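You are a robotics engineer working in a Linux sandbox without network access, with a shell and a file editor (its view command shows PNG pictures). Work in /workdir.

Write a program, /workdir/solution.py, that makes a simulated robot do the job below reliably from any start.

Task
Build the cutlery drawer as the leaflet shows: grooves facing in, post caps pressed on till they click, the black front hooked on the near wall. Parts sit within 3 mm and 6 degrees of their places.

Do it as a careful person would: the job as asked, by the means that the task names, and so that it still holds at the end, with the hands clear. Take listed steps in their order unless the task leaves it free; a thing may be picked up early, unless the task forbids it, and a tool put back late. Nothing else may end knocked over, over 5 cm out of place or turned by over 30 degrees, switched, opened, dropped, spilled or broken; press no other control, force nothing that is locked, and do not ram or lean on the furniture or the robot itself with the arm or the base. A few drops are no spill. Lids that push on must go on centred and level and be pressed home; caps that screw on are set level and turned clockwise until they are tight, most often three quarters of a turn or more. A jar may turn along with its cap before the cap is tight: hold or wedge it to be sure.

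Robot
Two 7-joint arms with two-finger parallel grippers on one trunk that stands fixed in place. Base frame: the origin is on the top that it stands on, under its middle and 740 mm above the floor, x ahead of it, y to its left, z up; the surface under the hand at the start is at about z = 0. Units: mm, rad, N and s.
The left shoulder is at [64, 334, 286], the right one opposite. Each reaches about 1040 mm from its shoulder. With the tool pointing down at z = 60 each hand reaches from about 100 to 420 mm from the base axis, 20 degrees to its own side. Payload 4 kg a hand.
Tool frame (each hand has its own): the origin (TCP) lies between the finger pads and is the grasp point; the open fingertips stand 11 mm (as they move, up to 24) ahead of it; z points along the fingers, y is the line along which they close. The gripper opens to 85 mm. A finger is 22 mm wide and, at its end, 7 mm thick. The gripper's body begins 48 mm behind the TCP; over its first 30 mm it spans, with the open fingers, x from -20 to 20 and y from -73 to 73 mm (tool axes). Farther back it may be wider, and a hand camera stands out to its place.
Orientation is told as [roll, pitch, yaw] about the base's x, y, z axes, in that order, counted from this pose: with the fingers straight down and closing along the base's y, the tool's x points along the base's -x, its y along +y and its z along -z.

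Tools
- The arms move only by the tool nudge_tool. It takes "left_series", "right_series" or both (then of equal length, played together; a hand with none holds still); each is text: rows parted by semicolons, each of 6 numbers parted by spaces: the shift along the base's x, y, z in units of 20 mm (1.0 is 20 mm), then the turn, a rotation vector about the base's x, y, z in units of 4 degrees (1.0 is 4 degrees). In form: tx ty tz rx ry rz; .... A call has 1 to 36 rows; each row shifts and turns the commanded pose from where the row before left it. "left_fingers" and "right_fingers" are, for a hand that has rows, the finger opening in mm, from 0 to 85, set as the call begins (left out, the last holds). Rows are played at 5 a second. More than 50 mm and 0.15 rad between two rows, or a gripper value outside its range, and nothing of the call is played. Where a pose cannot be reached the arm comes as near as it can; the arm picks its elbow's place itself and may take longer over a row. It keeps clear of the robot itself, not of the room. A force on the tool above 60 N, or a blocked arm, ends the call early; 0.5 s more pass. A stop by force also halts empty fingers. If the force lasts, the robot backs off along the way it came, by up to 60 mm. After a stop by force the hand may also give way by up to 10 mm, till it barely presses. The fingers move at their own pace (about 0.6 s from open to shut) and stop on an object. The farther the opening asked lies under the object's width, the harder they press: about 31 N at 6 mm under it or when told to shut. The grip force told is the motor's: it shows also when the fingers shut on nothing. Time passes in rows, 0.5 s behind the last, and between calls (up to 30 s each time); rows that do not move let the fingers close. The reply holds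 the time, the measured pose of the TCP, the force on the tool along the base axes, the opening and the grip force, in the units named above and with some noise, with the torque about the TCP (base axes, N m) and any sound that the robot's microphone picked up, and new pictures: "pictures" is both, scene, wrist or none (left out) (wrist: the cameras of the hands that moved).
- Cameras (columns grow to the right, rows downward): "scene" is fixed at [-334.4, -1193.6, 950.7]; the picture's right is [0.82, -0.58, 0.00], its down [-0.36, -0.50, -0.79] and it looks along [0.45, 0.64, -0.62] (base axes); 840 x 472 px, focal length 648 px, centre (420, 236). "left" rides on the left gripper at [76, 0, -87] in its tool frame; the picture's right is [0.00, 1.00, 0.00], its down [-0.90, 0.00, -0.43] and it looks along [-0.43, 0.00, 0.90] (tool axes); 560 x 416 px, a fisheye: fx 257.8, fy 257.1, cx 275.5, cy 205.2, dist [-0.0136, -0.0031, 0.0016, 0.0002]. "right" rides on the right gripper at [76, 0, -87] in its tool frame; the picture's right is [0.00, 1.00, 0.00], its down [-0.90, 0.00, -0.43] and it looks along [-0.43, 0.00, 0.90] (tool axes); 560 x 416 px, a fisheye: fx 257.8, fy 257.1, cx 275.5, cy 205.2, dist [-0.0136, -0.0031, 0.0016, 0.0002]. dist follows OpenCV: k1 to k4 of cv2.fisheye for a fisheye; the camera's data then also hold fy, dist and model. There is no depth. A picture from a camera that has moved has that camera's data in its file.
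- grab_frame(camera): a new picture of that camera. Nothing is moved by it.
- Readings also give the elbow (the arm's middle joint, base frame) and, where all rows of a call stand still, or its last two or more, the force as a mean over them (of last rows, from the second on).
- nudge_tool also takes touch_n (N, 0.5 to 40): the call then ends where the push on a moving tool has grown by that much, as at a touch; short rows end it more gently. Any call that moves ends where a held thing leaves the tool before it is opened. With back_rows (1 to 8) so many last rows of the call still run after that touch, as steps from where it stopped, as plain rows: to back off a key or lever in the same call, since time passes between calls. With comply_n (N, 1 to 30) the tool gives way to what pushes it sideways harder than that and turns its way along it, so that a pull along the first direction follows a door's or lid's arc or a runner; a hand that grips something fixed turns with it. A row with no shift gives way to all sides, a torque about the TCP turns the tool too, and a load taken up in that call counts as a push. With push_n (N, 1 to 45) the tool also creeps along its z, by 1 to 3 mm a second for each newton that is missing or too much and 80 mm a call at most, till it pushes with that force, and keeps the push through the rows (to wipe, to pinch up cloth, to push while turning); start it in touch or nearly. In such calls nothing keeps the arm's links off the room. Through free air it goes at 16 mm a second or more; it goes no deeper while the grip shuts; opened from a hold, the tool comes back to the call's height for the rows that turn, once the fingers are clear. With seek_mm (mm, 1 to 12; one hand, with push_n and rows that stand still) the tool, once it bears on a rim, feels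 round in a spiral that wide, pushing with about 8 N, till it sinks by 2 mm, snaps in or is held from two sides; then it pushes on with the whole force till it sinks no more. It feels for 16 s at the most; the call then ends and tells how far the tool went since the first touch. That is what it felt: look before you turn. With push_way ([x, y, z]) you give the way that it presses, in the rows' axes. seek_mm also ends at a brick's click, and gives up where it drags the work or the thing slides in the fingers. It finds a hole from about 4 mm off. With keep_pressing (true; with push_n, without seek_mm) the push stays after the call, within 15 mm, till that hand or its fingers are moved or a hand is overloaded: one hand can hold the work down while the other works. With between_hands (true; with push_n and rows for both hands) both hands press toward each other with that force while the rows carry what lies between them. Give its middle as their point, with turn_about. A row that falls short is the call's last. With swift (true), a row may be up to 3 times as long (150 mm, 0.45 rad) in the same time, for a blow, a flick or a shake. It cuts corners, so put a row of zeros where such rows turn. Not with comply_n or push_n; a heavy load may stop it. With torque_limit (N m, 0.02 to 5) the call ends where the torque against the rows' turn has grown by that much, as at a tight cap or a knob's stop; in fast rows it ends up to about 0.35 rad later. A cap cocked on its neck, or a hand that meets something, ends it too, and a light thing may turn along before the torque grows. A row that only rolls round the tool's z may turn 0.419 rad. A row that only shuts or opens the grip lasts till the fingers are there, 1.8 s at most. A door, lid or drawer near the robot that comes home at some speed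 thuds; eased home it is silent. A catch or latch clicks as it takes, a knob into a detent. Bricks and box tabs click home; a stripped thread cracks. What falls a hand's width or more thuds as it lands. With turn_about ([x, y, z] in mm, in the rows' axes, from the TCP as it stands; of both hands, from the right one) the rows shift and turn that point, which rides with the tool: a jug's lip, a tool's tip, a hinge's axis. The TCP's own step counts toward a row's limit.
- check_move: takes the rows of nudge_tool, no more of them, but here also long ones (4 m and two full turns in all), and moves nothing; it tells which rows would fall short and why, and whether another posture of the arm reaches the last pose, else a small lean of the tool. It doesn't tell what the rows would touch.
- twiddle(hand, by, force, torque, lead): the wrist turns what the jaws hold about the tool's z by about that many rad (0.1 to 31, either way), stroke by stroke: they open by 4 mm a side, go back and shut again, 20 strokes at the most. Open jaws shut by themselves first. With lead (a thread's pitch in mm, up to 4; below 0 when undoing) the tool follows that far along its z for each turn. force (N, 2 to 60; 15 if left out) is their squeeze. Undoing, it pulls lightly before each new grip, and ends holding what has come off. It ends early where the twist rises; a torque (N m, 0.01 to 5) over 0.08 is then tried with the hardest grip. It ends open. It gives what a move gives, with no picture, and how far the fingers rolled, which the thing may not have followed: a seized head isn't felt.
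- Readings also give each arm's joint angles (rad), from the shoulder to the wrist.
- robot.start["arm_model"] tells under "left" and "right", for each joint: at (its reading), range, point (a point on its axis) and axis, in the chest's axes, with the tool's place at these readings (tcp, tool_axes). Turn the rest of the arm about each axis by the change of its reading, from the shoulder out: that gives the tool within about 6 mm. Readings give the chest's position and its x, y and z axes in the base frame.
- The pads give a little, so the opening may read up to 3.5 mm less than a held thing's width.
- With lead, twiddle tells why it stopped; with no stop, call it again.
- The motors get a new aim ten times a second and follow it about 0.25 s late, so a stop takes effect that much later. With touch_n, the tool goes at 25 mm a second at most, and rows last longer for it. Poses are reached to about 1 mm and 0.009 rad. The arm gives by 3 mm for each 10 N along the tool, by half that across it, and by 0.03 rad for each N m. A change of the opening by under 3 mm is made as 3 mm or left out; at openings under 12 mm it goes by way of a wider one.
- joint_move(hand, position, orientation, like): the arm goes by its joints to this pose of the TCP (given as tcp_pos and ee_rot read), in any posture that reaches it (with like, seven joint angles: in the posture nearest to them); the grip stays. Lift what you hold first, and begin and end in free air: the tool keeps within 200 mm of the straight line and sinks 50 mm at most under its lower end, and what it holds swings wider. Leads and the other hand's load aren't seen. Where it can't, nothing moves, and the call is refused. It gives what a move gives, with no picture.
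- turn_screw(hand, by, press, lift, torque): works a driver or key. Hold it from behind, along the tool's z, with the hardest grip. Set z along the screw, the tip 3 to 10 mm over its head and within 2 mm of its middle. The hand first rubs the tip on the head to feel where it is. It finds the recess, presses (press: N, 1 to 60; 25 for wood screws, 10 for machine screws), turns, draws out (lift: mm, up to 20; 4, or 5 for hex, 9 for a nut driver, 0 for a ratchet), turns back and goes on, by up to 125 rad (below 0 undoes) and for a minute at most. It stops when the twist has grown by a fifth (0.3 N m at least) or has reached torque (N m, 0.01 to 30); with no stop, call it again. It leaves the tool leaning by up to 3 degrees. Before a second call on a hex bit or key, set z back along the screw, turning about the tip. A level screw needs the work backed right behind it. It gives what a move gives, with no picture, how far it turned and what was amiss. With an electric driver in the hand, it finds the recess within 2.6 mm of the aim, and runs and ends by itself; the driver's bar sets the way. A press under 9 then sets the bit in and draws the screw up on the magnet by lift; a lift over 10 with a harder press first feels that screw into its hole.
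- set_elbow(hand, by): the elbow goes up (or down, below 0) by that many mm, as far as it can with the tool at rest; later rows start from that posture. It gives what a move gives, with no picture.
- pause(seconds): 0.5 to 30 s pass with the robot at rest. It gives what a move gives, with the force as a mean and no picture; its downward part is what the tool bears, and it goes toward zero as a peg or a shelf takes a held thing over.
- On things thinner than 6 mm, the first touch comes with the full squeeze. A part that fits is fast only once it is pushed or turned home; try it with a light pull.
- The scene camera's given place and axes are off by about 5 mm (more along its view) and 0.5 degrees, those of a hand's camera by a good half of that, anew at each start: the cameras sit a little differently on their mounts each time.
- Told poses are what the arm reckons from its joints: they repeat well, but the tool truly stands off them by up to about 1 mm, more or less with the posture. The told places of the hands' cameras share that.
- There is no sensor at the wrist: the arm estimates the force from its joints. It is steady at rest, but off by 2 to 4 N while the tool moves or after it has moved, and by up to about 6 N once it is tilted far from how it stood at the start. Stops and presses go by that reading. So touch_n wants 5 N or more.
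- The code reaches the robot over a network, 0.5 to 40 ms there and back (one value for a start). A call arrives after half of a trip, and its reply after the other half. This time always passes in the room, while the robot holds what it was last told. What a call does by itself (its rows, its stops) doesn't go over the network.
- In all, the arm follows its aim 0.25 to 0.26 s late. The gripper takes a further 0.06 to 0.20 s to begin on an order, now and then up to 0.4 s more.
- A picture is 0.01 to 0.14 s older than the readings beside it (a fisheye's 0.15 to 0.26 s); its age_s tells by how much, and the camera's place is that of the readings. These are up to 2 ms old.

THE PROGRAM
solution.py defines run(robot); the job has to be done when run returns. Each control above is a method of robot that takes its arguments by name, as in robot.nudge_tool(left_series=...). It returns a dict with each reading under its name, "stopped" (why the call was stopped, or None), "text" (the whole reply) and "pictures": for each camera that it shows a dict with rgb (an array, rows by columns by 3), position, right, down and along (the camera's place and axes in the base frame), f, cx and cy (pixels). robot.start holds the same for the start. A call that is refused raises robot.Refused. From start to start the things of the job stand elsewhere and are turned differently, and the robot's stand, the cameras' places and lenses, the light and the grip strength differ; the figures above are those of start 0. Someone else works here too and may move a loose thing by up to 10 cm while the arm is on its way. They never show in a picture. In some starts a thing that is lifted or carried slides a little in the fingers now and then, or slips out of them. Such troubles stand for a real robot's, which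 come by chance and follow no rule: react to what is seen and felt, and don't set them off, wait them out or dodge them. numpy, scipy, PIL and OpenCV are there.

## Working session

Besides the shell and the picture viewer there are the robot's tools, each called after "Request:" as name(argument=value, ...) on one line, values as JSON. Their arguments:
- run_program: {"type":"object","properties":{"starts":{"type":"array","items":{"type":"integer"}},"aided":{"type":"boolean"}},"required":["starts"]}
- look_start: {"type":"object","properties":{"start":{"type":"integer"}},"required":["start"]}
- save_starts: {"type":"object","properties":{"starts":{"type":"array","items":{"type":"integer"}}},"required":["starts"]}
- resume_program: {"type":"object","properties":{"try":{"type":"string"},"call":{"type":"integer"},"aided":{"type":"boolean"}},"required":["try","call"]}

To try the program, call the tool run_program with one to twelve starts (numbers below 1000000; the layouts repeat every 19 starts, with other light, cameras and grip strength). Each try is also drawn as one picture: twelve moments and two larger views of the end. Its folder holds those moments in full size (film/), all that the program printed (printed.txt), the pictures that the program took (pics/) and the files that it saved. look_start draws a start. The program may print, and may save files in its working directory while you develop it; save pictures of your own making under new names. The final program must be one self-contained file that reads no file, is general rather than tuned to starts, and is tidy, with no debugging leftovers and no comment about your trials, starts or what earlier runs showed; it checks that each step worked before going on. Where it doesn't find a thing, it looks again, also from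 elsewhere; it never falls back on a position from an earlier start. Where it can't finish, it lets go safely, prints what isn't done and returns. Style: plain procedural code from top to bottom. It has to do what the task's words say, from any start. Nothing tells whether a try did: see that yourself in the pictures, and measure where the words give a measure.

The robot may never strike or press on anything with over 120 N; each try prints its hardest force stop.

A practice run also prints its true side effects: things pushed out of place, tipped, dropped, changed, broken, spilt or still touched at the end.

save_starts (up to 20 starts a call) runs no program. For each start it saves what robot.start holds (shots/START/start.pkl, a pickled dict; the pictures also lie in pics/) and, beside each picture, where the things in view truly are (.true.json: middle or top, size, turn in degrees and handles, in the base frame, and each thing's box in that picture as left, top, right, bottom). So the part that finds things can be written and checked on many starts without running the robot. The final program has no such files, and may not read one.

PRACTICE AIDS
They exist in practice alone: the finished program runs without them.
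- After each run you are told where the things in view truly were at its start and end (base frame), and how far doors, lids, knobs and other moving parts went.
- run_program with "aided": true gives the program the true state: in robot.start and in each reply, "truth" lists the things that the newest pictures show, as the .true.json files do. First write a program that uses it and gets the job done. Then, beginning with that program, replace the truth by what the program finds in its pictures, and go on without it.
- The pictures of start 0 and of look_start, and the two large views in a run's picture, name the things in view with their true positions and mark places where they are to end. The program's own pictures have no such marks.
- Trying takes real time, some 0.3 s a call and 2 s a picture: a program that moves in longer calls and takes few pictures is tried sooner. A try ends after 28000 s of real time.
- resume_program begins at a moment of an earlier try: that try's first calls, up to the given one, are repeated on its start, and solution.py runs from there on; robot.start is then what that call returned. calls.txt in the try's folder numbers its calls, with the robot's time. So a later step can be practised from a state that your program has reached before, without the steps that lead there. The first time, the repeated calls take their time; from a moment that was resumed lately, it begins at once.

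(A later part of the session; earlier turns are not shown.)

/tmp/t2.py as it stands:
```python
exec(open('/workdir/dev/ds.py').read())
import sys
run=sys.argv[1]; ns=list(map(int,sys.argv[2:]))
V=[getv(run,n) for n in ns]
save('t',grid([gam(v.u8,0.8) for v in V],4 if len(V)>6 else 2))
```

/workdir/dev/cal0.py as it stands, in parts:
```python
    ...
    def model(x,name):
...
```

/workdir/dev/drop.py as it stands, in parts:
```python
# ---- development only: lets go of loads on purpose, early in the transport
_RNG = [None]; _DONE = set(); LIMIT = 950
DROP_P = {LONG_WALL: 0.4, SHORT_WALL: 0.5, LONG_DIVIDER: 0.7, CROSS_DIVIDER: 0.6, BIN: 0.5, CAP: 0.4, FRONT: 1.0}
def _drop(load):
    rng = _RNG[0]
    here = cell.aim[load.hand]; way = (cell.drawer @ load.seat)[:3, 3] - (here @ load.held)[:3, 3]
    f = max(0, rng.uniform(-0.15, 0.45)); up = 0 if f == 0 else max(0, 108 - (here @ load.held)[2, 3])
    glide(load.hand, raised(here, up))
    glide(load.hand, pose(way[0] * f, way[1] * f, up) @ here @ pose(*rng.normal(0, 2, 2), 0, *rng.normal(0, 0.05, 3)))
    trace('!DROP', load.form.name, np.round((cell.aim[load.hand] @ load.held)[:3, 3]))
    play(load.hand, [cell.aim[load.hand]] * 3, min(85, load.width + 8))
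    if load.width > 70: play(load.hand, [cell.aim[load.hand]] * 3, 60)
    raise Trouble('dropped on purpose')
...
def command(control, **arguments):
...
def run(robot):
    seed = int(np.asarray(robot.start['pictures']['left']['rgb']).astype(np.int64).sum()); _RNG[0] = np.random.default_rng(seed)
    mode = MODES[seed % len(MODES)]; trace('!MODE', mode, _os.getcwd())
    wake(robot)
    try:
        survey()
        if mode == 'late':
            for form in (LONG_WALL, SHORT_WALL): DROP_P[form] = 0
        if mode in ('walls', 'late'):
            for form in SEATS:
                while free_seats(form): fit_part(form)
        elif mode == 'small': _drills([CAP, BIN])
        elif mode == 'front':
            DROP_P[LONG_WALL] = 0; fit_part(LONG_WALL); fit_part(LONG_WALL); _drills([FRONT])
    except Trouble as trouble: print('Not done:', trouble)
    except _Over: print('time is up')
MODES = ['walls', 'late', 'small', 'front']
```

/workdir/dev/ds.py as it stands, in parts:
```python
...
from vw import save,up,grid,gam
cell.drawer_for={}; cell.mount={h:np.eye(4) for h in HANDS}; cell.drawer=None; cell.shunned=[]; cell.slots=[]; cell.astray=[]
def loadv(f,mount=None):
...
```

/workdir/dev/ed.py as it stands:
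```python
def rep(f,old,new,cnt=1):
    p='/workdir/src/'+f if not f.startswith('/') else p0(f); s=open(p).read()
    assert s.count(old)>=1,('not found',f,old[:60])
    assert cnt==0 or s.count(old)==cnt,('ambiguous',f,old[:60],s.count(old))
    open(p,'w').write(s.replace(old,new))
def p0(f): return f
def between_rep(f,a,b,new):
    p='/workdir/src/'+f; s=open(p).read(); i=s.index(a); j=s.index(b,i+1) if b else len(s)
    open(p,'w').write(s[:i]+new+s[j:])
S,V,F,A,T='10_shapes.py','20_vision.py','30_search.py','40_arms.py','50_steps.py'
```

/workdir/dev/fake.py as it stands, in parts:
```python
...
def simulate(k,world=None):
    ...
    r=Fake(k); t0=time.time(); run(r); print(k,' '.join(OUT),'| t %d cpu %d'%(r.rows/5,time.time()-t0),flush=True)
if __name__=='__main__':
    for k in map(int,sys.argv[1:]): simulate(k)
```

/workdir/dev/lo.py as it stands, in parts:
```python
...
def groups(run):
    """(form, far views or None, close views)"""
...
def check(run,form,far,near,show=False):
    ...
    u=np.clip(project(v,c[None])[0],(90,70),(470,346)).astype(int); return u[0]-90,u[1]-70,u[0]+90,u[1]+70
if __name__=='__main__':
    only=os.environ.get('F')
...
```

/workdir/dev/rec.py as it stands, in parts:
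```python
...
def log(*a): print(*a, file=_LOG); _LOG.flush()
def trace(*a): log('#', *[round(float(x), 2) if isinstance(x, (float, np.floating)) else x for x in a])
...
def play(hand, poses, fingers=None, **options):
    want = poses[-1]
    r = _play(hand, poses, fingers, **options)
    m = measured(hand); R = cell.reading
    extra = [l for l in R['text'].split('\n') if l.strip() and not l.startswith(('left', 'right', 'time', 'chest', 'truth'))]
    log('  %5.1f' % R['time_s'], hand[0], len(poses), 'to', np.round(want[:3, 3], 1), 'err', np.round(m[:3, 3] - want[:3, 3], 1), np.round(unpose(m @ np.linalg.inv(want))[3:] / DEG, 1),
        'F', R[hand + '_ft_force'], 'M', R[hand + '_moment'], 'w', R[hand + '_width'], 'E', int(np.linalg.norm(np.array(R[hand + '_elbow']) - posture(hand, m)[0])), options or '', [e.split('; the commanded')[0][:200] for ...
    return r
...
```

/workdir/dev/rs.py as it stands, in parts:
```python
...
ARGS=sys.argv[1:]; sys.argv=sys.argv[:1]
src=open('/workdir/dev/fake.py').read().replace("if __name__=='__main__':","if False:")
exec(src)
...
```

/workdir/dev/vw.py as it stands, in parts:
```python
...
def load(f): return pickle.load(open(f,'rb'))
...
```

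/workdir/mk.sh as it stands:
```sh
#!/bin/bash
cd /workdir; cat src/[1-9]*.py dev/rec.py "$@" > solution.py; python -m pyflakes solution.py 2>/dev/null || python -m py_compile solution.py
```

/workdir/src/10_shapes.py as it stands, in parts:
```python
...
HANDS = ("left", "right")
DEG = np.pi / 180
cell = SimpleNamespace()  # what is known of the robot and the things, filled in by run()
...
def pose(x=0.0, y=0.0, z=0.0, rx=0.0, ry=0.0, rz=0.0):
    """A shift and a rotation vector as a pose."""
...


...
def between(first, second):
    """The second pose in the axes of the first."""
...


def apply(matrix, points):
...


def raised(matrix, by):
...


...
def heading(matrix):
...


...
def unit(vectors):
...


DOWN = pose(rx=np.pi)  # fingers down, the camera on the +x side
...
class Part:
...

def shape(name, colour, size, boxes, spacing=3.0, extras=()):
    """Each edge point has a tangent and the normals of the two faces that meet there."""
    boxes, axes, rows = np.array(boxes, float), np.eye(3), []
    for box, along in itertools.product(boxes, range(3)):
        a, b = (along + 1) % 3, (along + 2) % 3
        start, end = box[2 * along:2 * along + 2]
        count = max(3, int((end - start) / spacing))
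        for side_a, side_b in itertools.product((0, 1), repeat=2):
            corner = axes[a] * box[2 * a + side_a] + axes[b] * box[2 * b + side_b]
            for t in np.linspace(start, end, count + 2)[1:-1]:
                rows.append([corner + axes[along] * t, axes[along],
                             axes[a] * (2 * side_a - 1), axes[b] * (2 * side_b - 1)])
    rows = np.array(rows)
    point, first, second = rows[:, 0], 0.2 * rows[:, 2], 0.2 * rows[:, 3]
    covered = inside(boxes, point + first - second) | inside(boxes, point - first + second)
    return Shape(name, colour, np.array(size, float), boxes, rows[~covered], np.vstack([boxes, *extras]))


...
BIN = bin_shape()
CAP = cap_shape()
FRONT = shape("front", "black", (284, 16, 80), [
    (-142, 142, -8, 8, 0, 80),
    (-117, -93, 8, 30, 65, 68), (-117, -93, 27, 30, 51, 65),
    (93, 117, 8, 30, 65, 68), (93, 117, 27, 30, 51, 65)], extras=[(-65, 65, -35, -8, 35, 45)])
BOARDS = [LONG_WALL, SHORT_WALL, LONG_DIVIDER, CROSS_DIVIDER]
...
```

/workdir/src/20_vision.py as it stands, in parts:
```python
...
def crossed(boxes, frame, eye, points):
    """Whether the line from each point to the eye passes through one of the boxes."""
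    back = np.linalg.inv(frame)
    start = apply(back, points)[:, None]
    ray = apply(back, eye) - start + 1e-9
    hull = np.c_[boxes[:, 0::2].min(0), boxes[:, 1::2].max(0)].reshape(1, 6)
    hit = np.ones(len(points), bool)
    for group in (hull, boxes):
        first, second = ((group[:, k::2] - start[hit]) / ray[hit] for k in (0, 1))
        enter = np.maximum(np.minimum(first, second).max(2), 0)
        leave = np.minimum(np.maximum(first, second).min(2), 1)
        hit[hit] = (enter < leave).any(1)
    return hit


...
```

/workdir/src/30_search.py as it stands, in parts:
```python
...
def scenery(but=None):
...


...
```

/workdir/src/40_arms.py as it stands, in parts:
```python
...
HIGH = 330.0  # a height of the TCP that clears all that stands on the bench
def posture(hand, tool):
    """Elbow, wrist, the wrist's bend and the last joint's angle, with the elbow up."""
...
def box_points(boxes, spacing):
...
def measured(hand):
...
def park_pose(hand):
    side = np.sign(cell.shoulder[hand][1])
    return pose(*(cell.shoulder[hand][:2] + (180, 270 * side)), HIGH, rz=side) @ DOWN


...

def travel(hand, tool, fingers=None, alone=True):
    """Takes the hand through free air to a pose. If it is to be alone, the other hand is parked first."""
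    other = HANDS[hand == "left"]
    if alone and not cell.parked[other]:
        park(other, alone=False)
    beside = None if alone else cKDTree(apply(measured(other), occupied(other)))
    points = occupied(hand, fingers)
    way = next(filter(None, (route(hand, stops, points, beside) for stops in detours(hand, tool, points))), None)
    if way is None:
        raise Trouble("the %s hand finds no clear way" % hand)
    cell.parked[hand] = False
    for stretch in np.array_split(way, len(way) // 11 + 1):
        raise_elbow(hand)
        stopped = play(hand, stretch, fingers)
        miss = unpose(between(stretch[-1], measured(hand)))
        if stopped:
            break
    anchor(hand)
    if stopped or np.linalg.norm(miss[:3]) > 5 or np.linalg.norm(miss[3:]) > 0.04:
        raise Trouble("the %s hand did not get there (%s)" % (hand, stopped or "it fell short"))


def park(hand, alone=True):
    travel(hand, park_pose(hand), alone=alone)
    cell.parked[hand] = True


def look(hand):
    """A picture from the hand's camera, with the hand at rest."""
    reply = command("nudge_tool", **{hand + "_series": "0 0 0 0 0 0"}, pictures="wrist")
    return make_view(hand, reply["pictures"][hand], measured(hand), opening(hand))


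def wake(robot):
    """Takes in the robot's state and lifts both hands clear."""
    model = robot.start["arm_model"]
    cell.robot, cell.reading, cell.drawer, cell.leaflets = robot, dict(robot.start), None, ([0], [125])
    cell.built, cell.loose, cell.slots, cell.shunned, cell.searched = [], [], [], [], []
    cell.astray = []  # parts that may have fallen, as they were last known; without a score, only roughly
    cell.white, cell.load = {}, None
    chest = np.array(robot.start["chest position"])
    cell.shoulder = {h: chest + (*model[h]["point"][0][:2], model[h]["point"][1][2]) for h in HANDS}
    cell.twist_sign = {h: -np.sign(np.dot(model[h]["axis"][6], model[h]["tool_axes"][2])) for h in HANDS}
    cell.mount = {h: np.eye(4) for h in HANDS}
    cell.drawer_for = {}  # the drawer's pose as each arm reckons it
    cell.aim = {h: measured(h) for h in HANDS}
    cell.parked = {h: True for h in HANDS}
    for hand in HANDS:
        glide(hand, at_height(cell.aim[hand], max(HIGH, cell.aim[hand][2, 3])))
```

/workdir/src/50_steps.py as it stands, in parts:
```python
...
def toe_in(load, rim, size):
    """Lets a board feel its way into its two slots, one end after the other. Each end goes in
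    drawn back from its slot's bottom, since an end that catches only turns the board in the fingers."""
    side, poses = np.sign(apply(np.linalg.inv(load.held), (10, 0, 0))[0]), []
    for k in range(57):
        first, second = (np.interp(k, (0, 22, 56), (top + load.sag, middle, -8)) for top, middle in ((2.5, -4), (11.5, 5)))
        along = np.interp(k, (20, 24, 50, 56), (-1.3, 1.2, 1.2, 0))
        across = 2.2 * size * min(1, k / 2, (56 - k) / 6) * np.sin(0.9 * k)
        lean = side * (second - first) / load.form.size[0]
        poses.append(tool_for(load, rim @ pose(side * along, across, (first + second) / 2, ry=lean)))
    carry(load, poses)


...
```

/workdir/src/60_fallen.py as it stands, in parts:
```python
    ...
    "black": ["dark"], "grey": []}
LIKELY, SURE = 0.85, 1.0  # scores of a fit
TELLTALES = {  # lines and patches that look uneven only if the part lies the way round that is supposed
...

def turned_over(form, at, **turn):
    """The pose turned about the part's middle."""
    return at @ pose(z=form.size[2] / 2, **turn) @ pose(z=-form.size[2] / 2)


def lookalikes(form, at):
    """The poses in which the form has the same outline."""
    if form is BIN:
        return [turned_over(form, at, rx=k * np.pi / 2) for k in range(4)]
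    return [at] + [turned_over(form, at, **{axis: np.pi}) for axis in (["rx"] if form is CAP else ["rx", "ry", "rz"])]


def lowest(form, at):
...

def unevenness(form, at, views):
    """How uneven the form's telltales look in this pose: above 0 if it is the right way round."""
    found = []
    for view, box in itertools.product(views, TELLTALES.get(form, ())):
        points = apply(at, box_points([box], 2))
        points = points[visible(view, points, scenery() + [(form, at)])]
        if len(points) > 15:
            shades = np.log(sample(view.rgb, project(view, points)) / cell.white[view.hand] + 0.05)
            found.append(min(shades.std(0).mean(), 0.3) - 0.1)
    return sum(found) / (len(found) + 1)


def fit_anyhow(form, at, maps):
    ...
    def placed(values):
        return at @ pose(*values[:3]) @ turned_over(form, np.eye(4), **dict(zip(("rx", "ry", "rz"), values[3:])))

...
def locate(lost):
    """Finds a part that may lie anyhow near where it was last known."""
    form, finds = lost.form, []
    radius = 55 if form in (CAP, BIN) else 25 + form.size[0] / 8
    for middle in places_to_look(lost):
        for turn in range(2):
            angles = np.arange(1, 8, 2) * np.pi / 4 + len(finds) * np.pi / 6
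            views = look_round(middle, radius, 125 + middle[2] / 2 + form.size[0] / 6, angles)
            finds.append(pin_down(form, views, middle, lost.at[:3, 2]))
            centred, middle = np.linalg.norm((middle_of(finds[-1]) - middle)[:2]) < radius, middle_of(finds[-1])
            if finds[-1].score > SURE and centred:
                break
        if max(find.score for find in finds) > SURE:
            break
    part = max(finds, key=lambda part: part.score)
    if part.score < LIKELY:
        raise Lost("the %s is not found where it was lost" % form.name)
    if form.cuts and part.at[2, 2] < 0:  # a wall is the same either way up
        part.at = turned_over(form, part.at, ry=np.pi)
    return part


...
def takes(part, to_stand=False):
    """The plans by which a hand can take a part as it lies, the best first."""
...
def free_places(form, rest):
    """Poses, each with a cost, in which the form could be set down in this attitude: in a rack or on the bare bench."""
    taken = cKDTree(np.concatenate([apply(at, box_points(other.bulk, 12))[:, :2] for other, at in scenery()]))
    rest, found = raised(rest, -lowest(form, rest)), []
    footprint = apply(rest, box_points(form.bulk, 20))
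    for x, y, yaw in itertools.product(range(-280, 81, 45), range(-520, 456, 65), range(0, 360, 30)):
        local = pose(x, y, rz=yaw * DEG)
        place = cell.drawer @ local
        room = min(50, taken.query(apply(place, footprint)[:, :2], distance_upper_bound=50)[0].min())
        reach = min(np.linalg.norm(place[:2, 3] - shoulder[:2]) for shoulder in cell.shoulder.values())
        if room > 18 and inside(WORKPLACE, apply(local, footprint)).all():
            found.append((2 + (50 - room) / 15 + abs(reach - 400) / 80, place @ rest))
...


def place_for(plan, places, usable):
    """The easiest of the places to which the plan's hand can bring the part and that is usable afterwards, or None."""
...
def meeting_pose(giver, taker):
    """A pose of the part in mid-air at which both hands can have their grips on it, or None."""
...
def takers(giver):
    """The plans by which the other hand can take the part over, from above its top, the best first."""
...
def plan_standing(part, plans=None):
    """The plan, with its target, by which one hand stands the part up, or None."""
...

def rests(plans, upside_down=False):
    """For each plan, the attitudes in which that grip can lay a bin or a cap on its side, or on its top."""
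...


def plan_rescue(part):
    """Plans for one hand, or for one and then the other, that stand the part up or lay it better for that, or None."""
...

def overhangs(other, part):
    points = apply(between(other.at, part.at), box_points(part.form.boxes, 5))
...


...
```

```bash
cd /workdir; python - <<'EOF'
exec(open('dev/ed.py').read())
G='60_fallen.py'
rep(G,"LIKELY, SURE = 0.85, 1.0  # scores of a fit","LIKELY, SURE = 0.87, 0.96  # scores of a fit")
rep(G,'''def unevenness(''','''def levelled(form, at):
    """The pose set level where it nearly is, and not under the bench."""
    up, half = at[2, :3], form.size / 2
    flat = unit(up * (np.abs(up) * np.hypot(half, half[np.abs(up).argmax()]) > 3))
    at = turned_over(form, at, *np.cross(flat, up))
    return raised(at, max(0, -lowest(form, at)))


def unevenness(''')
rep(G,'''def turned_over(form, at, **turn):
    """The pose turned about the part's middle."""
    return at @ pose(z=form.size[2] / 2, **turn) @ pose(z=-form.size[2] / 2)''','''def turned_over(form, at, rx=0.0, ry=0.0, rz=0.0):
    """The pose turned about the part's middle."""
    return at @ pose(0, 0, form.size[2] / 2, rx, ry, rz) @ pose(z=-form.size[2] / 2)''')
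rep(G,'''turned_over(form, np.eye(4), **dict(zip(("rx", "ry", "rz"), values[3:])))''','''turned_over(form, np.eye(4), *values[3:])''')
rep(G,'''    return [at] + [turned_over(form, at, **{axis: np.pi}) for axis in (["rx"] if form is CAP else ["rx", "ry", "rz"])]''',
'''    return [at] + [turned_over(form, at, *np.pi * axis) for axis in np.eye(3)[:1 if form is CAP else 3]]''')
rep(G,'''        part.at = turned_over(form, part.at, ry=np.pi)
    return part
''','''        part.at = turned_over(form, part.at, ry=np.pi)
    return Part(form, levelled(form, part.at), part.score)
''')
EOF
cat > /tmp/pl.py <<'EOF'
exec(open('/workdir/dev/lo.py').read().replace("__name__=='__main__'","False"))
for a in sys.argv[1:]:
    run,_,k=a.partition(':'); g=[g for g in groups(run) if g[2][-1]==int(k)][0]
    part,V=check(run,*g); part.at=levelled(part.form,part.at); cell.shunned=[]
    L=between(cell.drawer,part.at); print('drawer frame',np.round(apply(L,(0,0,part.form.size[2]/2))),'heading',round(heading(L)/DEG),'leaflet',np.interp(L[1,3]+np.array([-150,-75,0,75,150]),*cell.leaflets))
    t0=time.process_time(); P=list(itertools.islice(takes(part),400)); print('takes',len(P),[(p.hand[0],p.width,round(p.cost,1),np.round(p.grip[:3,3]).tolist()) for p in P[:6]])
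    print('takers',[len(list(takers(p))) for p in P[:6]])
    R=plan_rescue(part); print('rescue',R and [(p.hand,p.width,np.round(p.target[:3,3])) for p in R],time.process_time()-t0)
EOF
OMP_NUM_THREADS=1 python /tmp/pl.py 018_start64:85 018_start55:41 018_start57:65 2>&1 | cut -c1-400; python /tmp/t2.py 018_start55 34 35 38 40
```

```text
ok start64:85 cross divider | [111 -731 2] t87 s1.22 c0.73 z[-2 6] | true d[-0 -1 -1] t90 z[0 6] cpu 4
drawer frame [-229. -452.    3.] heading -41 leaflet [193. 193. 125. 125. 125.]
takes 10 [('r', np.float64(42.0), np.float64(2.1), [0.0, -20.0, 21.0]), ('r', np.float64(42.0), np.float64(2.5), [-0.0, -20.0, 21.0]), ('r', np.float64(42.0), np.float64(3.7), [-28.0, -20.0, 21.0]), ('r', np.float64(42.0), np.float64(3.7), [28.0, -20.0, 21.0]), ('r', np.float64(42.0), np.float64(3.9), [-28.0, -20.0, 21.0]), ('r', np.float64(42.0), np.float64(4.2), [28.0, -20.0, 21.0])]
takers [8, 8, 32, 32, 32, 32]
rescue [('right', np.float64(42.0), array([ 318., -104.,  207.])), ('left', np.float64(6.0), array([ 106., -149.,   -0.]))] 2.740083489
ok start55:41 long divider | [510 497 3] t91 s1.22 c0.68 z[-0 6] | true d[1 -1 -0] t90 z[0 6] cpu 6
drawer frame [119. 328.   3.] heading -87 leaflet [145. 145. 141. 141. 141.]
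takes 0 []
takers []
rescue None 1.21095839
ok start57:65 cross divider | [292 -447 15] t117 s1.07 c0.54 z[-2 32] | true d[1 1 -1] t116 z[0 32] cpu 4
drawer frame [ -48. -167.   17.] heading 3 leaflet [125. 137. 137. 137. 137.]
takes 14 [('r', np.float64(6.0), np.float64(5.7), [-28.0, -0.0, -9.0]), ('r', np.float64(6.0), np.float64(5.7), [-28.0, 0.0, -9.0]), ('r', np.float64(6.0), np.float64(5.8), [-45.0, -0.0, -2.0]), ('r', np.float64(6.0), np.float64(5.8), [-45.0, 0.0, -2.0]), ('r', np.float64(6.0), np.float64(6.5), [-28.0, -0.0, -16.0]), ('r', np.float64(6.0), np.float64(6.5), [-28.0, 0.0, -16.0])]
takers [0, 0, 0, 0, 0, 0]
rescue None 2.31726295
```

View /workdir/pics/t.png

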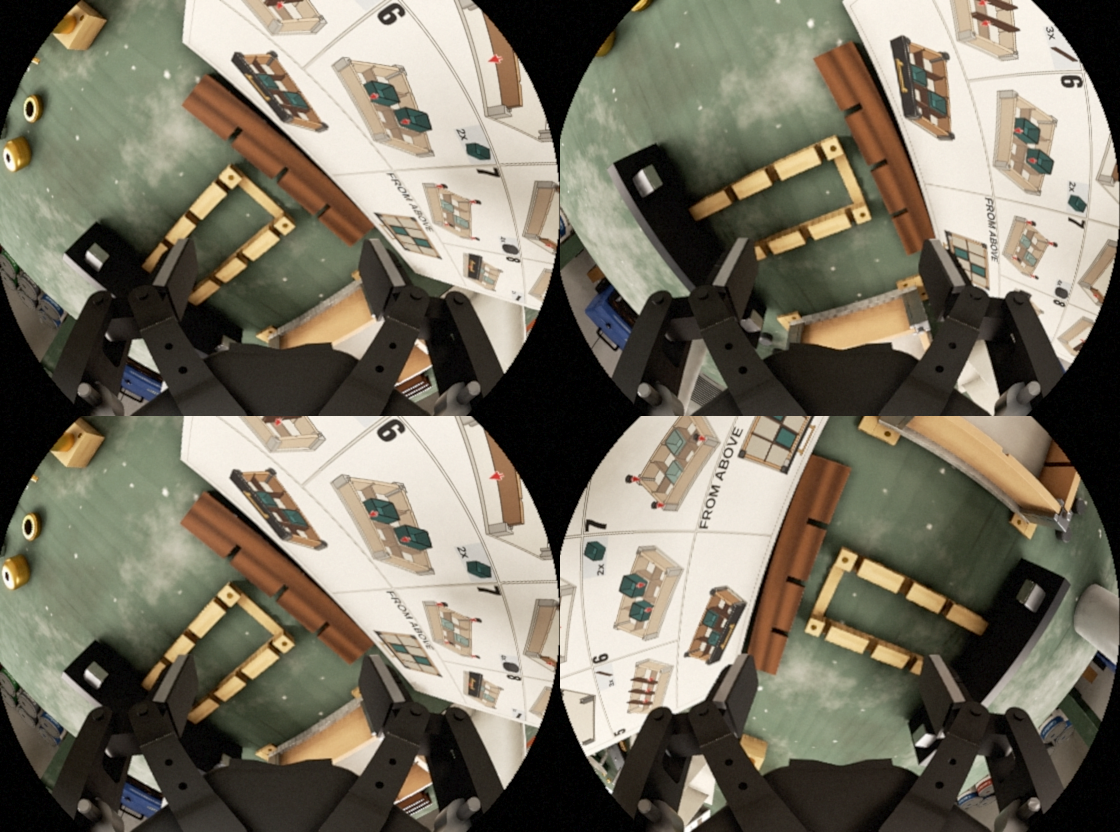

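```bash
cd /workdir; python - <<'EOF'
exec(open('dev/ed.py').read())
G='60_fallen.py'
between_rep(G,'def rests(','def overhangs(','''def plan_upright(part):
    """Plans for one hand, or for one and then the other, that stand the part up, or None."""
    direct = plan_standing(part)
    if direct:
        return [direct]
    for giver in itertools.islice(takes(part), 0 if part.form is CAP else 25):
        for taker in itertools.islice(takers(giver), 4):
            giver.target = meeting_pose(giver, taker)
            if giver.target is not None and plan_standing(part, [taker]):
                return [giver, taker]
    return None


def rests(part, upside_down=False):
    """The plans that can lay the part on its side, or on its top, each with that attitude."""
    for plan, sign in itertools.product(itertools.islice(takes(part), 400), (1, -1)):
        across, along = plan.grip[:3, 1], plan.grip[:3, 2]
        side = np.cross((0, 0, 1), across) if abs(across[2]) < 0.1 else np.eye(3)[np.abs(along).argmax()]
        up, rest = sign * (np.eye(3)[2] if upside_down else side), np.eye(4)
        rest[:3, :3] = np.cross(across, up), across, up
        steady = upside_down or part.form in (BIN, CAP) or (part.form in BOARDS and abs(up[1]) > 0.5)
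        if steady and up[2] < 0.5 and abs(up @ across) < 0.1 and -up @ along > np.cos(50 * DEG):
            yield plan, rest


def plan_rescue(part):
    """Plans that stand the part up, or else lay it better for that, or None."""
    plans = plan_upright(part)
    if plans:
        return plans
    for upside_down, usable in ((False, plan_upright), (True, lambda laid: plan_upright(laid) or any(rests(laid)))):
        for plan, rest in itertools.islice(rests(part, upside_down), 8):
            plan.target = place_for(plan, free_places(part.form, rest), usable)
            if plan.target is not None:
                return [plan]
    return None


''')
rep(A,'''(180, 270 * side)), HIGH, rz=side) @ DOWN''','''(290, 290 * side)), HIGH, rz=side) @ DOWN''')
rep(A,'''def park(hand, alone=True):
    travel(hand, park_pose(hand), alone=alone)
    cell.parked[hand] = True
''','''def park(hand, alone=True):
    """Takes the hand out to its side. An arm that has wound itself up is put straight there."""
    travel(hand, park_pose(hand), alone=alone, unwind=False)
    cell.parked[hand] = True
    if wound_up(hand):
        tool, reading = measured(hand), cell.reading
        bearing = np.arctan2(*(tool[:3, 3] - cell.shoulder[hand])[1::-1])
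        like = [bearing * cell.swing_sign[hand], 0.25, 0, 1.3, 0, 1.6, posture(hand, tool)[3] * cell.twist_sign[hand]]
        trace("unwind", reading[hand + "_joint angles"], np.round(like, 2))
        with suppress(Trouble):
            command("joint_move", hand=hand, position=reading[hand + "_tcp_pos"], orientation=reading[hand + "_ee_rot"],
                    like=[float(angle) for angle in like])
        trace("unwound", reading[hand + "_joint angles"], reading["text"][:300])
        cell.aim[hand] = measured(hand)
''')
rep(A,'''def travel(hand, tool, fingers=None, alone=True):
    """Takes the hand through free air to a pose. If it is to be alone, the other hand is parked first."""
    other = HANDS[hand == "left"]
    if alone and not cell.parked[other]:
        park(other, alone=False)
''','''def wound_up(hand):
    """Whether the upper arm or the forearm has rolled over, so that the elbow cannot stay up."""
    return np.abs(cell.reading[hand + "_joint angles"])[[2, 4]].max() > 2.0


def travel(hand, tool, fingers=None, alone=True, unwind=True):
    """Takes the hand through free air to a pose. If it is to be alone, the other hand is parked first."""
    other = HANDS[hand == "left"]
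    if alone and not cell.parked[other]:
        park(other, alone=False)
    if unwind and wound_up(hand):
        park(hand, alone)
''')
rep(A,'''    cell.twist_sign = {''','''    cell.swing_sign = {h: np.sign(model[h]["axis"][0][2]) for h in HANDS}
    cell.twist_sign = {''')
s=open('dev/rec.py').read()
s=s.replace("""posture(hand, m)[0])), options""","""posture(hand, m)[0])), 'J', *np.round(R[hand + '_joint angles'], 1), options""")
open('dev/rec.py','w').write(s)
EOF
for r in 018_start55 018_start64 017_start52; do grep -B9 -m1 "does not go into" runs/$r/log.txt | cut -c1-190; echo; done
```

```text
# held [0.   1.18 0.  ] [ 0.    0.   -0.13] 76 0.83
# shift 0.46
# sag 4.37
# drawer [ 0.1 -0.7  0.2] [-0.    0.    0.02] 846 0.88 [ 0.5 -0.4  0.5 -0.4]
  208.1 l 3 to [384.7 299.6 142.2] err [ 1.  -0.5 -0.4] [ 0.1 -0.1 -0.2] F [1.4, -0.7, -0.2] M [-0.08, 0.21, 0.32] w 10.0 E 46 {'touch_n': 12} 
  220.6 l 57 to [384.7 299.6 123.9] err [ 0.6 -0.1  0.3] [ 0.1  0.1 -0.2] F [1.0, -0.2, 1.1] M [0.03, 0.26, 0.12] w 10.0 E 53  
# pushed [-0.4  0.5] -7.69
  222.2 l 10 to [384.7 299.6  77.7] err [-1.1 -0.3 30. ] [ 0.1  0.1 -0.3] F [0.8, 0.0, 0.8] M [0.06, 0.06, 0.04] w 10.0 E 53 {'touch_n': 12} ['stopped in row 6 (left hand): the force on the 
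# lowered 0 35.81 False
# TROUBLE the short wall does not go into its place

# held [0.   0.55 0.  ] [0.  0.  0.3] 88 0.99
# shift -0.8
# sag 0.2
# drawer [ 0.2 -0.7 -0.1] [-0.    0.   -0.01] 853 0.87 [-0.9 -0.1 -0.4  0.1  0.1  0.1]
  264.1 r 4 to [ 337.4 -410.1  139.9] err [-0.6 -0.2  0.1] [ 0.  -0.  -0.1] F [1.1, 0.2, 1.6] M [0.03, -0.05, 0.13] w 10.0 E 21 {'touch_n': 12} 
  276.5 r 57 to [ 337.4 -410.1  124.9] err [ 0.1 -0.  -0.4] [ 0.1 -0.1  0.2] F [0.9, 0.6, 0.8] M [-0.13, -0.01, 0.26] w 10.0 E 22  
# pushed [-0.2  0.4] -8.38
  278.0 r 10 to [ 337.4 -410.1   75.4] err [-2.6  0.3 35.2] [0.  0.1 0. ] F [0.9, 0.4, 1.0] M [-0.06, -0.09, 0.19] w 10.0 E 22 {'touch_n': 12} ['stopped in row 5 (right hand): the force on t
# lowered 0 37.71 False
# TROUBLE the short wall does not go into its place

# held [ 0.   -0.88  0.  ] [ 0.    0.   -0.11] 83 0.98
# shift -0.88
# sag 0.2
# drawer [ 0.4 -0.6  0.1] [-0.    0.    0.09] 771 0.92 [ 1.1  0.1 -0.   0.2]
  633.8 l 4 to [384.9 299.6 140.3] err [-0.1  0.2  0.3] [-0.1 -0.  -0.2] F [0.4, -0.5, 0.0] M [0.05, -0.04, -0.04] w 9.9 E 45 {'touch_n': 12} 
  646.2 l 57 to [384.9 299.6 125.3] err [-0.2  0.2  0.1] [-0.1 -0.1 -0.2] F [-2.1, 0.1, 2.5] M [-0.15, -0.21, -0.07] w 9.9 E 49  
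# pushed [-2.5  0.6] -7.89
  647.6 l 10 to [384.1 299.6  75.8] err [-1.1 -0.  36. ] [ 0.   0.1 -0.1] F [-2.0, 0.5, 0.7] M [-0.1, -0.3, -0.05] w 9.9 E 51 {'touch_n': 12} ['stopped in row 5 (left hand): the force on the
# lowered 0 38.49 False
# TROUBLE the short wall does not go into its place
```

```bash
cd /workdir; python - <<'EOF'
import glob,re
for d in sorted(glob.glob('runs/01[78]_*')):
    form=None; rec=None
    for l in open(d+'/log.txt'):
        if l.startswith('====='): form=' '.join(l.split()[2:4])
        if 'take_aim' in l and 'view' in l: rec={'te':re.sub(r'\s+',' ',l.split('true-est')[-1].strip())}
        if rec is None: continue
        if l.startswith('# shift'): rec['shift']=l.split()[-1]
        if l.startswith('# sag'): rec['sag']=l.split()[-1]
        if l.startswith('# drawer') : rec['dr']=re.sub(r'\s+',' ',l[9:].split(']')[0]+']')
        if ' 57 to' in l: rec['end']=l.split()[1]+' '+re.sub(r'\s+',' ',l.split('err')[1].split(' w ')[0])
        if l.startswith('# lowered'):
            if 'wall' in form or float(l.split()[3])>7: print(d[9:],form,*rec.values(),'->',l.split()[3])
            rec=None
EOF
```

```text
start52 long wall [-0.8 -0.1 -0. ] tilt 1 foot [95.0, 156.0] 0.32 0.54 [-0.3 0.2 0.1] l  [-0.3 1.1 1.8] [ 0.2 -0.1 -0.2] F [1.0, -1.3, -0.4] M [-0.12, -0.02, -0.08] -> -0.25
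start52 long wall [1.4 0. 0.2] tilt 180 foot [95.0, 155.0] -2.11 0.18 [1. 0.1 0. ] l  [0.4 1.4 1. ] [ 0.3 0.1 -0. ] F [-3.0, 0.4, -0.7] M [-0.15, -0.22, 0.01] -> 0.0
start52 short wall [-0.4 0.1 0. ] tilt 0 foot [95.0, 155.0] -0.88 0.2 [ 0.4 -0.6 0.1] l  [-0.2 0.2 0.1] [-0.1 -0.1 -0.2] F [-2.1, 0.1, 2.5] M [-0.15, -0.21, -0.07] -> 38.49
start52 short wall [-0.3 0.3 0. ] tilt 0 foot [95.0, 155.0] -1.14 0.2 [ 0.7 -0.6 0.1] l  [-0.5 -0.4 -1. ] [0. 0.5 0.1] F [-0.1, 0.4, 0.0] M [0.04, 0.05, -0.05] -> 0.25
start55 long wall [1. 0.5 0.2] tilt 0 foot [95.0, 156.0] -0.54 0.2 [-0.1 -0.2 -0.1] l  [-0.9 0.8 1.6] [-0.1 -0.2 0.2] F [1.5, -1.3, -2.0] M [0.13, 0.18, 0.05] -> 0.56
start55 long wall [0.1 0.1 0.3] tilt 0 foot [95.0, 155.0] -0.36 1.17 [0.4 0. 0. ] l  [-0.3 -0.5 2.3] [-0.2 -0.3 0.3] F [2.1, 2.4, 0.9] M [0.01, 0.11, 0.01] -> 0.38
start55 short wall [-0.6 0.2 -0.2] tilt 0 foot [95.0, 156.0] 0.46 4.37 [ 0.1 -0.7 0.2] l  [ 0.6 -0.1 0.3] [ 0.1 0.1 -0.2] F [1.0, -0.2, 1.1] M [0.03, 0.26, 0.12] -> 35.81
start55 short wall [-0.2 -0.8 -0.1] tilt 0 foot [96.0, 156.0] 0.28 3.47 [ 0.7 -0.4 0.2] l  [ 0.3 -0.6 -0.6] [0. 0.2 0. ] F [1.8, -1.3, -0.4] M [0.17, 0.24, 0.07] -> -0.1
start55 short wall [-0. -0.1 0.8] tilt 0 foot [95.0, 156.0] 0.56 2.8 [ 0.4 -0.1 0.1] l  [ 0.1 -0. -1.2] [-0.2 0.3 -0.1] F [0.9, -0.2, 0.2] M [0.03, 0.09, 0.13] -> 0.21
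start56 long wall [-0.6 1.1 -0.3] tilt 0 foot [105.0, 165.0] 0.4 1.08 [-0.1 -0. -0. ] r  [-0. -0.7 1.1] [-0.2 0. 0.3] F [-0.1, 1.3, -0.5] M [0.09, -0.01, 0.03] -> -0.28
start56 long wall [ 0.3 -0.9 -0. ] tilt 180 foot [95.0, 155.0] 0.09 0.59 [-0. 0. 0.] l  [0.4 0.6 0.9] [ 0.1 -0. -0.1] F [0.8, 0.2, -1.8] M [0.14, 0.18, -0.08] -> 0.18
start56 short wall [-0.1 -0.1 -6.5] tilt 1 foot [87.0, 151.0] 0.25 4.31 [-0.1 -0.2 0.2] r  [ 0.5 -0.2 -0.2] [-0.1 0.1 0.3] F [0.8, 1.5, 0.4] M [0.17, 0.03, 0.24] -> 6.11
start56 short wall [-0.8 -0.1 0.7] tilt 0 foot [96.0, 156.0] -0.42 1.16 [-0.1 -0.3 0. ] r  [ 0.3 -0.4 -1.5] [-0.1 0.2 -0. ] F [1.1, 0.8, -0.7] M [-0.05, 0.01, 0.06] -> -0.38
start57 long wall [-1.4 -0.5 -0.3] tilt 0 foot [95.0, 155.0] 0.34 0.19 [0.2 0.2 0.1] r  [-0.1 -0.8 2.3] [0.1 0. 0.1] F [0.9, 2.0, 0.8] M [-0.11, 0.08, 0.11] -> 0.1
start57 long wall [-0.1 0.5 0.2] tilt 0 foot [94.0, 156.0] -0.58 0.92 [0.7 0. 0.1] l  [-0.2 1.5 2. ] [0.1 0. 0.1] F [-0.1, 0.4, 0.1] M [-0.14, 0.09, 0.05] -> -0.44
start57 short wall [-1. -0.3 -0.4] tilt 0 foot [95.0, 156.0] 0.08 0.2 [-0.1 0. 0.1] r  [ 0.1 -0.6 -1.6] [ 0.1 -0.2 -0. ] F [0.9, 0.0, 1.0] M [-0.18, 0.1, 0.03] -> -0.2
start57 short wall [-1.1 -0. -0.4] tilt 0 foot [95.0, 156.0] -0.17 0.4 [ 0.6 -0.8 -0.1] r  [-0.5 0.4 -1.3] [-0.1 0.1 0.2] F [1.3, 0.8, 1.1] M [-0.08, 0.26, 0.07] -> 0.05
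start58 long wall [-0.5 0.4 0.2] tilt 1 foot [95.0, 155.0] 0.94 1.68 [-0.3 -0.4 0.2] l  [0.1 1. 1.2] [-0.1 -0.3 -0. ] F [-0.3, -4.1, 1.6] M [0.35, 0.01, -0.21] -> 5.19
start58 long wall [-0.7 -0.5 -5.3] tilt 179 foot [89.0, 150.0] 1.8 3.98 [0.2 0.1 0.2] l  [ 0.4 -0.4 -0.4] [-0.1 0.2 0.1] F [-1.0, 3.3, 1.8] M [0.02, -0.03, -0.12] -> 5.13
start58 short wall [-0.6 0.4 -0.1] tilt 0 foot [95.0, 155.0] 1.67 1.0 [ 0.2 -0.8 0.2] l  [-0.1 -0.4 -1.1] [0.2 0.1 0.1] F [-0.9, 0.9, 0.0] M [-0.18, 0.02, -0.17] -> -0.64
start58 short wall [-1. -0.4 -0.2] tilt 0 foot [95.0, 155.0] 1.31 1.4 [ 0.4 -0.7 -0. ] l  [-0.6 -0.4 -1.1] [-0.2 -0.2 -0.1] F [-2.1, -0.1, 2.3] M [0.09, -0.28, -0.28] -> -0.42
start59 long wall [-0.2 0.3 0. ] tilt 0 foot [96.0, 156.0] 0.63 0.36 [0.3 0.3 0.1] r  [-0. 0. 0.8] [ 0.2 0. -0.1] F [-1.4, -2.6, -1.7] M [0.44, -0.24, -0.17] -> -0.68
start59 long wall [ 0.5 0.6 -0.1] tilt 0 foot [95.0, 156.0] 2.59 0.92 [-0. -0. -0.1] l  [ 0.3 0.2 -1. ] [-0.2 0.1 0. ] F [1.0, -3.8, 0.0] M [0.07, 0.19, -0.22] -> -0.45
start60 long wall [-0.5 0.1 -0.3] tilt 0 foot [95.0, 155.0] 0.45 0.2 [0.2 0.1 0.1] r  [-0.2 -0.4 2.2] [-0.4 -0.1 0.2] F [-1.3, 1.9, -0.8] M [0.15, -0.29, 0.11] -> 0.52
start60 long wall [ 1.2 -0.7 0.1] tilt 0 foot [94.0, 156.0] 2.4 0.36 [ 0.6 -1.7 -0. ] l  [-0.2 0.2 -0.7] [ 0.1 0.3 -0.1] F [-3.6, -1.1, 0.0] M [-0.02, -0.17, 0.33] -> -0.01
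start62 long wall [-0.4 0.2 -0.4] tilt 0 foot [95.0, 155.0] -0.08 0.92 [-0.1 0.5 -0. ] l  [ 0. -1.3 1.3] [-0.1 -0. 0.1] F [-1.3, -0.5, -0.4] M [0.14, 0.01, 0.15] -> -0.17
start62 long wall [-0.5 -0.2 -0.2] tilt 0 foot [95.0, 156.0] -0.4 0.37 [ 0.2 -0.4 -0. ] l  [-0.1 0.8 1.9] [ 0.2 -0.2 -0.1] F [0.6, -0.7, 0.2] M [0.01, 0.14, 0.13] -> -0.36
start63 long wall [-0.8 -0.7 0.2] tilt 1 foot [96.0, 157.0] -0.61 0.38 [0.2 0.1 0. ] l  [-0.3 0.9 1.2] [0.1 0.1 0.1] F [-1.1, -1.7, -0.4] M [0.27, -0.17, -0.07] -> 0.02
start63 long wall [0.3 0.1 0. ] tilt 0 foot [95.0, 155.0] -0.09 0.38 [ 0.7 -0.4 -0.1] l  [ 0.8 -1.2 1.7] [-0. 0.1 0.1] F [1.1, -0.4, -0.9] M [0.01, 0.12, -0.06] -> 0.32
start63 short wall [-0.4 0.3 0.1] tilt 0 foot [95.0, 156.0] -0.27 2.28 [ 0.5 -0.4 -0. ] l  [-0.6 -0.9 -2.9] [0. 0.3 0. ] F [-0.3, -3.6, -0.1] M [0.57, -0.09, 0.0] -> 0.09
start63 short wall [ 2. -0.6 -0. ] tilt 0 foot [95.0, 155.0] 0.36 0.99 [ 0.9 -0.6 -0. ] r  [-0.3 -0.2 -1.8] [-0.2 0.2 -0. ] F [-0.1, 0.0, -2.6] M [0.23, -0.12, 0.09] -> -0.15
start64 long wall [0.3 0.8 0.3] tilt 0 foot [96.0, 156.0] -0.08 0.0 [0.3 0.1 0. ] r  [-0.6 -0.5 1.5] [-0.2 0. -0.1] F [0.1, 0.6, -0.5] M [-0.09, -0.17, 0.1] -> -0.06
start64 long wall [-0.5 -0.5 0.4] tilt 0 foot [94.0, 155.0] -1.78 0.0 [-0.3 0.2 -0. ] l  [0. 1.2 1.3] [ 0.1 0.2 -0.2] F [-2.8, -0.3, 1.1] M [0.06, -0.32, 0.11] -> 0.05
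start64 short wall [ 0.9 -0.1 0.2] tilt 0 foot [95.0, 155.0] 0.79 1.93 [-1. 0.1 -0.1] r  [ 0.2 -0.8 0.2] [ 0.2 -0.5 0. ] F [-0.5, 0.7, -0.3] M [0.08, -0.17, 0.11] -> -0.19
start64 short wall [-0.3 0.5 0.4] tilt 0 foot [95.0, 155.0] -0.8 0.2 [ 0.2 -0.7 -0.1] r  [ 0.1 -0. -0.4] [ 0.1 -0.1 0.2] F [0.9, 0.6, 0.8] M [-0.13, -0.01, 0.26] -> 37.71
start64 short wall [ 0. 0.5 -0.3] tilt 0 foot [95.0, 155.0] -0.86 0.2 [ 0.6 -0.6 -0. ] r  [-0.1 -0.2 -1.2] [-0.1 -0. -0.1] F [1.3, 0.6, 0.0] M [-0.16, 0.09, -0.03] -> 0.09
```

```bash
cd /workdir; python - <<'EOF'
exec(open('dev/ed.py').read())
G='60_fallen.py'
rep(T,'''    for k in range(57):
        first, second = (np.interp(k, (0, 22, 56), (top + load.sag, middle, -8)) for top, middle in ((2.5, -4), (11.5, 5)))
        along = np.interp(k, (20, 24, 50, 56), (-1.3, 1.2, 1.2, 0))
        across = 2.2 * size * min(1, k / 2, (56 - k) / 6) * np.sin(0.9 * k)
''','''    for k in range(69):
        first = np.interp(k, (0, 32, 68), (2.5 + load.sag, -7.5, -10))
        second = np.interp(k, (0, 32, 68), (12 + load.sag, 4.5, -10))
        along = np.interp(k, (30, 34, 62, 68), (-1.3, 1.2, 1.2, 0))
        across = 2.2 * size * min(1, k / 2, (68 - k) / 6) * np.sin(0.85 * k)
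''')
rep(G,'''    taken = cKDTree(np.concatenate([apply(at, box_points(other.bulk, 12))[:, :2] for other, at in scenery()]))
''','''    taken = cKDTree(np.concatenate([apply(at, box_points(hull_of(other.bulk), 12))[:, :2] for other, at in scenery()]))
''')
rep(V,'''    hull = np.c_[boxes[:, 0::2].min(0), boxes[:, 1::2].max(0)].reshape(1, 6)
    hit = np.ones(len(points), bool)
    for group in (hull, boxes):''','''    hit = np.ones(len(points), bool)
    for group in (hull_of(boxes), boxes):''')
rep(S,'''def shape(name''','''def hull_of(boxes):
    return np.c_[boxes[:, 0::2].min(0), boxes[:, 1::2].max(0)].reshape(1, 6)


def shape(name''')
s=open('dev/drop.py').read()
s=s.replace("LIMIT = 950","LIMIT = 1450").replace("f = max(0, rng.uniform(-0.15, 0.45))","f = max(0, rng.uniform(-0.15, 0.6 if load.form in (CAP, BIN) else 0.45))")
s=s.replace("""        if mode in ('walls', 'late'):""","""        if mode == 'end':
            for form in BOARDS: DROP_P[form] = 0
            DROP_P[BIN] = 0.5; DROP_P[CAP] = 0.5; DROP_P[FRONT] = 0.7
        if mode in ('walls', 'late', 'end'):""").replace("MODES = ['walls', 'late', 'small', 'front']","MODES = ['end']")
open('dev/drop.py','w').write(s)
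EOF
export OMP_NUM_THREADS=1; ./mk.sh dev/drop.py; python /tmp/pl.py 018_start57:65 2>&1 | cut -c1-200 | tail -1; sed -n 1,65p dev/fake.py | grep -n "joint\|def " | cut -c1-220
```

```text
rescue [('right', np.float64(6.0), array([ 104., -735.,   42.]))] 6.829399647999999
4:def trace(*a):
6:def layout(k):
22:    def __init__(s,k):
24:    def set_elbow(s,hand,by): s.r[hand+'_elbow']=posture(hand,measured(hand))[0]; return {**s.r,'stopped':None}
25:    def nudge_tool(s,**o):
28:            T=measured(h); j=s.r[h+'_joint angles'][6]*cell.twist_sign[h]; tw=posture(h,T)[3]
37:            s.r[h+'_elbow']=posture(h,T)[0]; s.r[h+'_joint angles']=[0]*6+[j*cell.twist_sign[h]]; s.rows+=2.5
43:def pick_up(load):
46:def look(hand): return SimpleNamespace(hand=hand,tool=measured(hand))
47:def find_near(part,view): return True
48:def sight_load(load,view): pass
49:def sag(load,view): return 0.0
50:def sight_drawer(view,others): return assembly(cell.drawer)
51:def seen_seated(view,form,seat): return True
52:def spot_drawer(view): return 1,WORLD[0]
53:def calibrate(hand,views): cell.drawer_for[hand]=cell.drawer
54:def leaflet_edge(views): return LEAF
55:def take_stock(views,origin,extent): cell.loose=[Part(f,a) for f,a in WORLD[1]] if not cell.built else cell.loose
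57:def simulate(k,world=None):
```

```bash
cd /workdir; export OMP_NUM_THREADS=1; sed -n 22,23p dev/fake.py | cut -c1-300; sed -i "s/^cell.drawer_for={}; cell.mount/cell.swing_sign={'left':-1,'right':1}; cell.drawer_for={}; cell.mount/" dev/ds.py; (timeout 500 python dev/fake.py 0 1 2 3 4 5 > /tmp/a.txt 2>&1 & timeout 500 python dev/fake.py 6 7 8 15 16 18 > /tmp/b.txt 2>&1; wait); cut -c1-250 /tmp/a.txt /tmp/b.txt
```

```text
    def __init__(s,k):
        s.start=pickle.load(open(f'/workdir/shots/{k}/start.pkl','rb')); s.r={a:b for a,b in s.start.items() if a!='pictures'}; s.rows=0
0 r0 l0 r5 r0 r0 r9 r9 r9 r0 r0 l9 r24 l5 r24 l0 | t 635 cpu 21
1 l0 l0 l0 l0 l0 l9 l9 l9 l0 r0 l9 r0 r5 r0 l0 | t 607 cpu 23
2 r0 l0 r5 r0 r0 r9 r9 r9 r0 r0 l16 r24 l9 r16 l0 | t 633 cpu 15
3 r0 l0 r5 r0 r0 r9 r9 r9 r0 r0 l16 r24 l5 r24 l0 | t 631 cpu 14
4 l0 l0 l0 l0 l0 l9 l9 l9 l0 l9 l0 r0 r9 r0 l0 | t 588 cpu 23
5 l0 l5 l0 l0 l0 l9 l9 l9 lp24 l0 l16 r0 r24 r0 l5 | t 588 cpu 18
6 l0 l0 l0 l0 l0 l9 l9 l9 l0 l0 l5 r0 r5 r0 l0 | t 587 cpu 24
7 r0 l0 r5 r0 r0 r9 r9 r9 r0 r0 l5 r16 l9 l24 l0 | t 633 cpu 14
8 r0 l0 r5 r0 r0 r9 r9 r9 r0 r0 l16 r32 l0 r16 l0 | t 627 cpu 21
15 r0 l0 r5 r0 r0 r9 r9 r9 r0 r0 l5 r9 l0 r24 l0 | t 635 cpu 19
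Traceback (most recent call last):
  File "/workdir/dev/fake.py", line 65, in <module>
    for k in map(int,sys.argv[1:]): simulate(k)
                                    ~~~~~~~~^^^
  File "/workdir/dev/fake.py", line 63, in simulate
    r=Fake(k); t0=time.time(); run(r); print(k,' '.join(OUT),'| t %d cpu %d'%(r.rows/5,time.time()-t0),flush=True)
                               ~~~^^^
  File "/workdir/src/70_run.py", line 67, in run
    fit_part(form)
    ~~~~~~~~^^^^^^
  File "/workdir/src/70_run.py", line 41, in fit_part
    recover(form, trouble, attempt)
    ~~~~~~~^^^^^^^^^^^^^^^^^^^^^^^^
  File "/workdir/src/70_run.py", line 24, in recover
    maps = colour_maps(form, search_bench(attempt))
  File "/workdir/src/60_fallen.py", line 66, in colour_maps
    return [(view, unexplained(view, form)) for view in views]
                   ~~~~~~~~~~~^^^^^^^^^^^^
  File "/workdir/src/60_fallen.py", line 19, in unexplained
    clear = np.zeros(view.rgb.shape[:2], np.uint8)
                     ^^^^^^^^
AttributeError: 'types.SimpleNamespace' object has no attribute 'rgb'
```

```bash
cd /workdir; export OMP_NUM_THREADS=1; cat > /tmp/f.py <<'EOF'
import sys
K=sys.argv[1:]; sys.argv=sys.argv[:1]
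exec(open('/workdir/dev/fake.py').read().replace("if __name__=='__main__':","if False:"))
for k in map(int,K):
    try: simulate(k)
    except AttributeError: print(k,OUT,[(f.name[:7],np.round(a[:2,3]).tolist()) for f,a in WORLD[1] if f in (CAP,BIN,FRONT)],np.round(WORLD[0][:2,3]))
EOF
(python /tmp/f.py 16 18 9 10 > /tmp/a.txt 2>&1 & python /tmp/f.py 11 12 13 14 17 > /tmp/b.txt 2>&1; wait); cut -c1-450 /tmp/a.txt /tmp/b.txt
```

```text
16 ['l0', 'l0', 'l0', 'l0', 'l0', 'l9', 'l9', 'l9', 'l0', 'r0', 'r0', 'r9', 'r9', '!!no post cap was found that a hand can take to its place'] [('bin', [465.0, -97.0]), ('bin', [448.0, -201.0]), ('post ca', [172.0, 246.0]), ('post ca', [167.0, 183.0]), ('post ca', [198.0, 130.0]), ('post ca', [257.0, 29.0]), ('front', [258.0, 495.0])] [390. 170.]
18 r0 l0 r5 r0 r0 r9 r9 r9 r0 r0 l9 r9 l16 r16 l0 | t 631 cpu 20
9 l0 l0 l0 l0 l0 l9 l9 l9 l0 r0 l0 r0 r9 r0 l0 | t 610 cpu 27
10 l0 l0 l0 l0 l0 l9 l9 l9 l0 r0 l16 r0 r5 r0 l0 | t 607 cpu 25
11 l0 l0 l0 l0 l0 l9 l9 l9 r0 r0 l0 r0 r5 r0 l0 | t 611 cpu 28
12 l0 l0 l0 l0 l0 l9 l9 l9 l0 r0 l0 r0 r16 r0 l0 | t 598 cpu 23
13 l0 l0 l0 l0 l0 l9 l9 l9 l0 r0 l5 r0 r9 r0 l0 | t 602 cpu 25
14 l0 l0 l0 l0 l0 l9 l9 l9 l0 r0 l5 r0 r9 r0 l0 | t 604 cpu 25
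17 l0 l0 l0 l0 l0 l9 l9 l9 l0 r0 l5 r0 r0 r0 l0 | t 608 cpu 27
```

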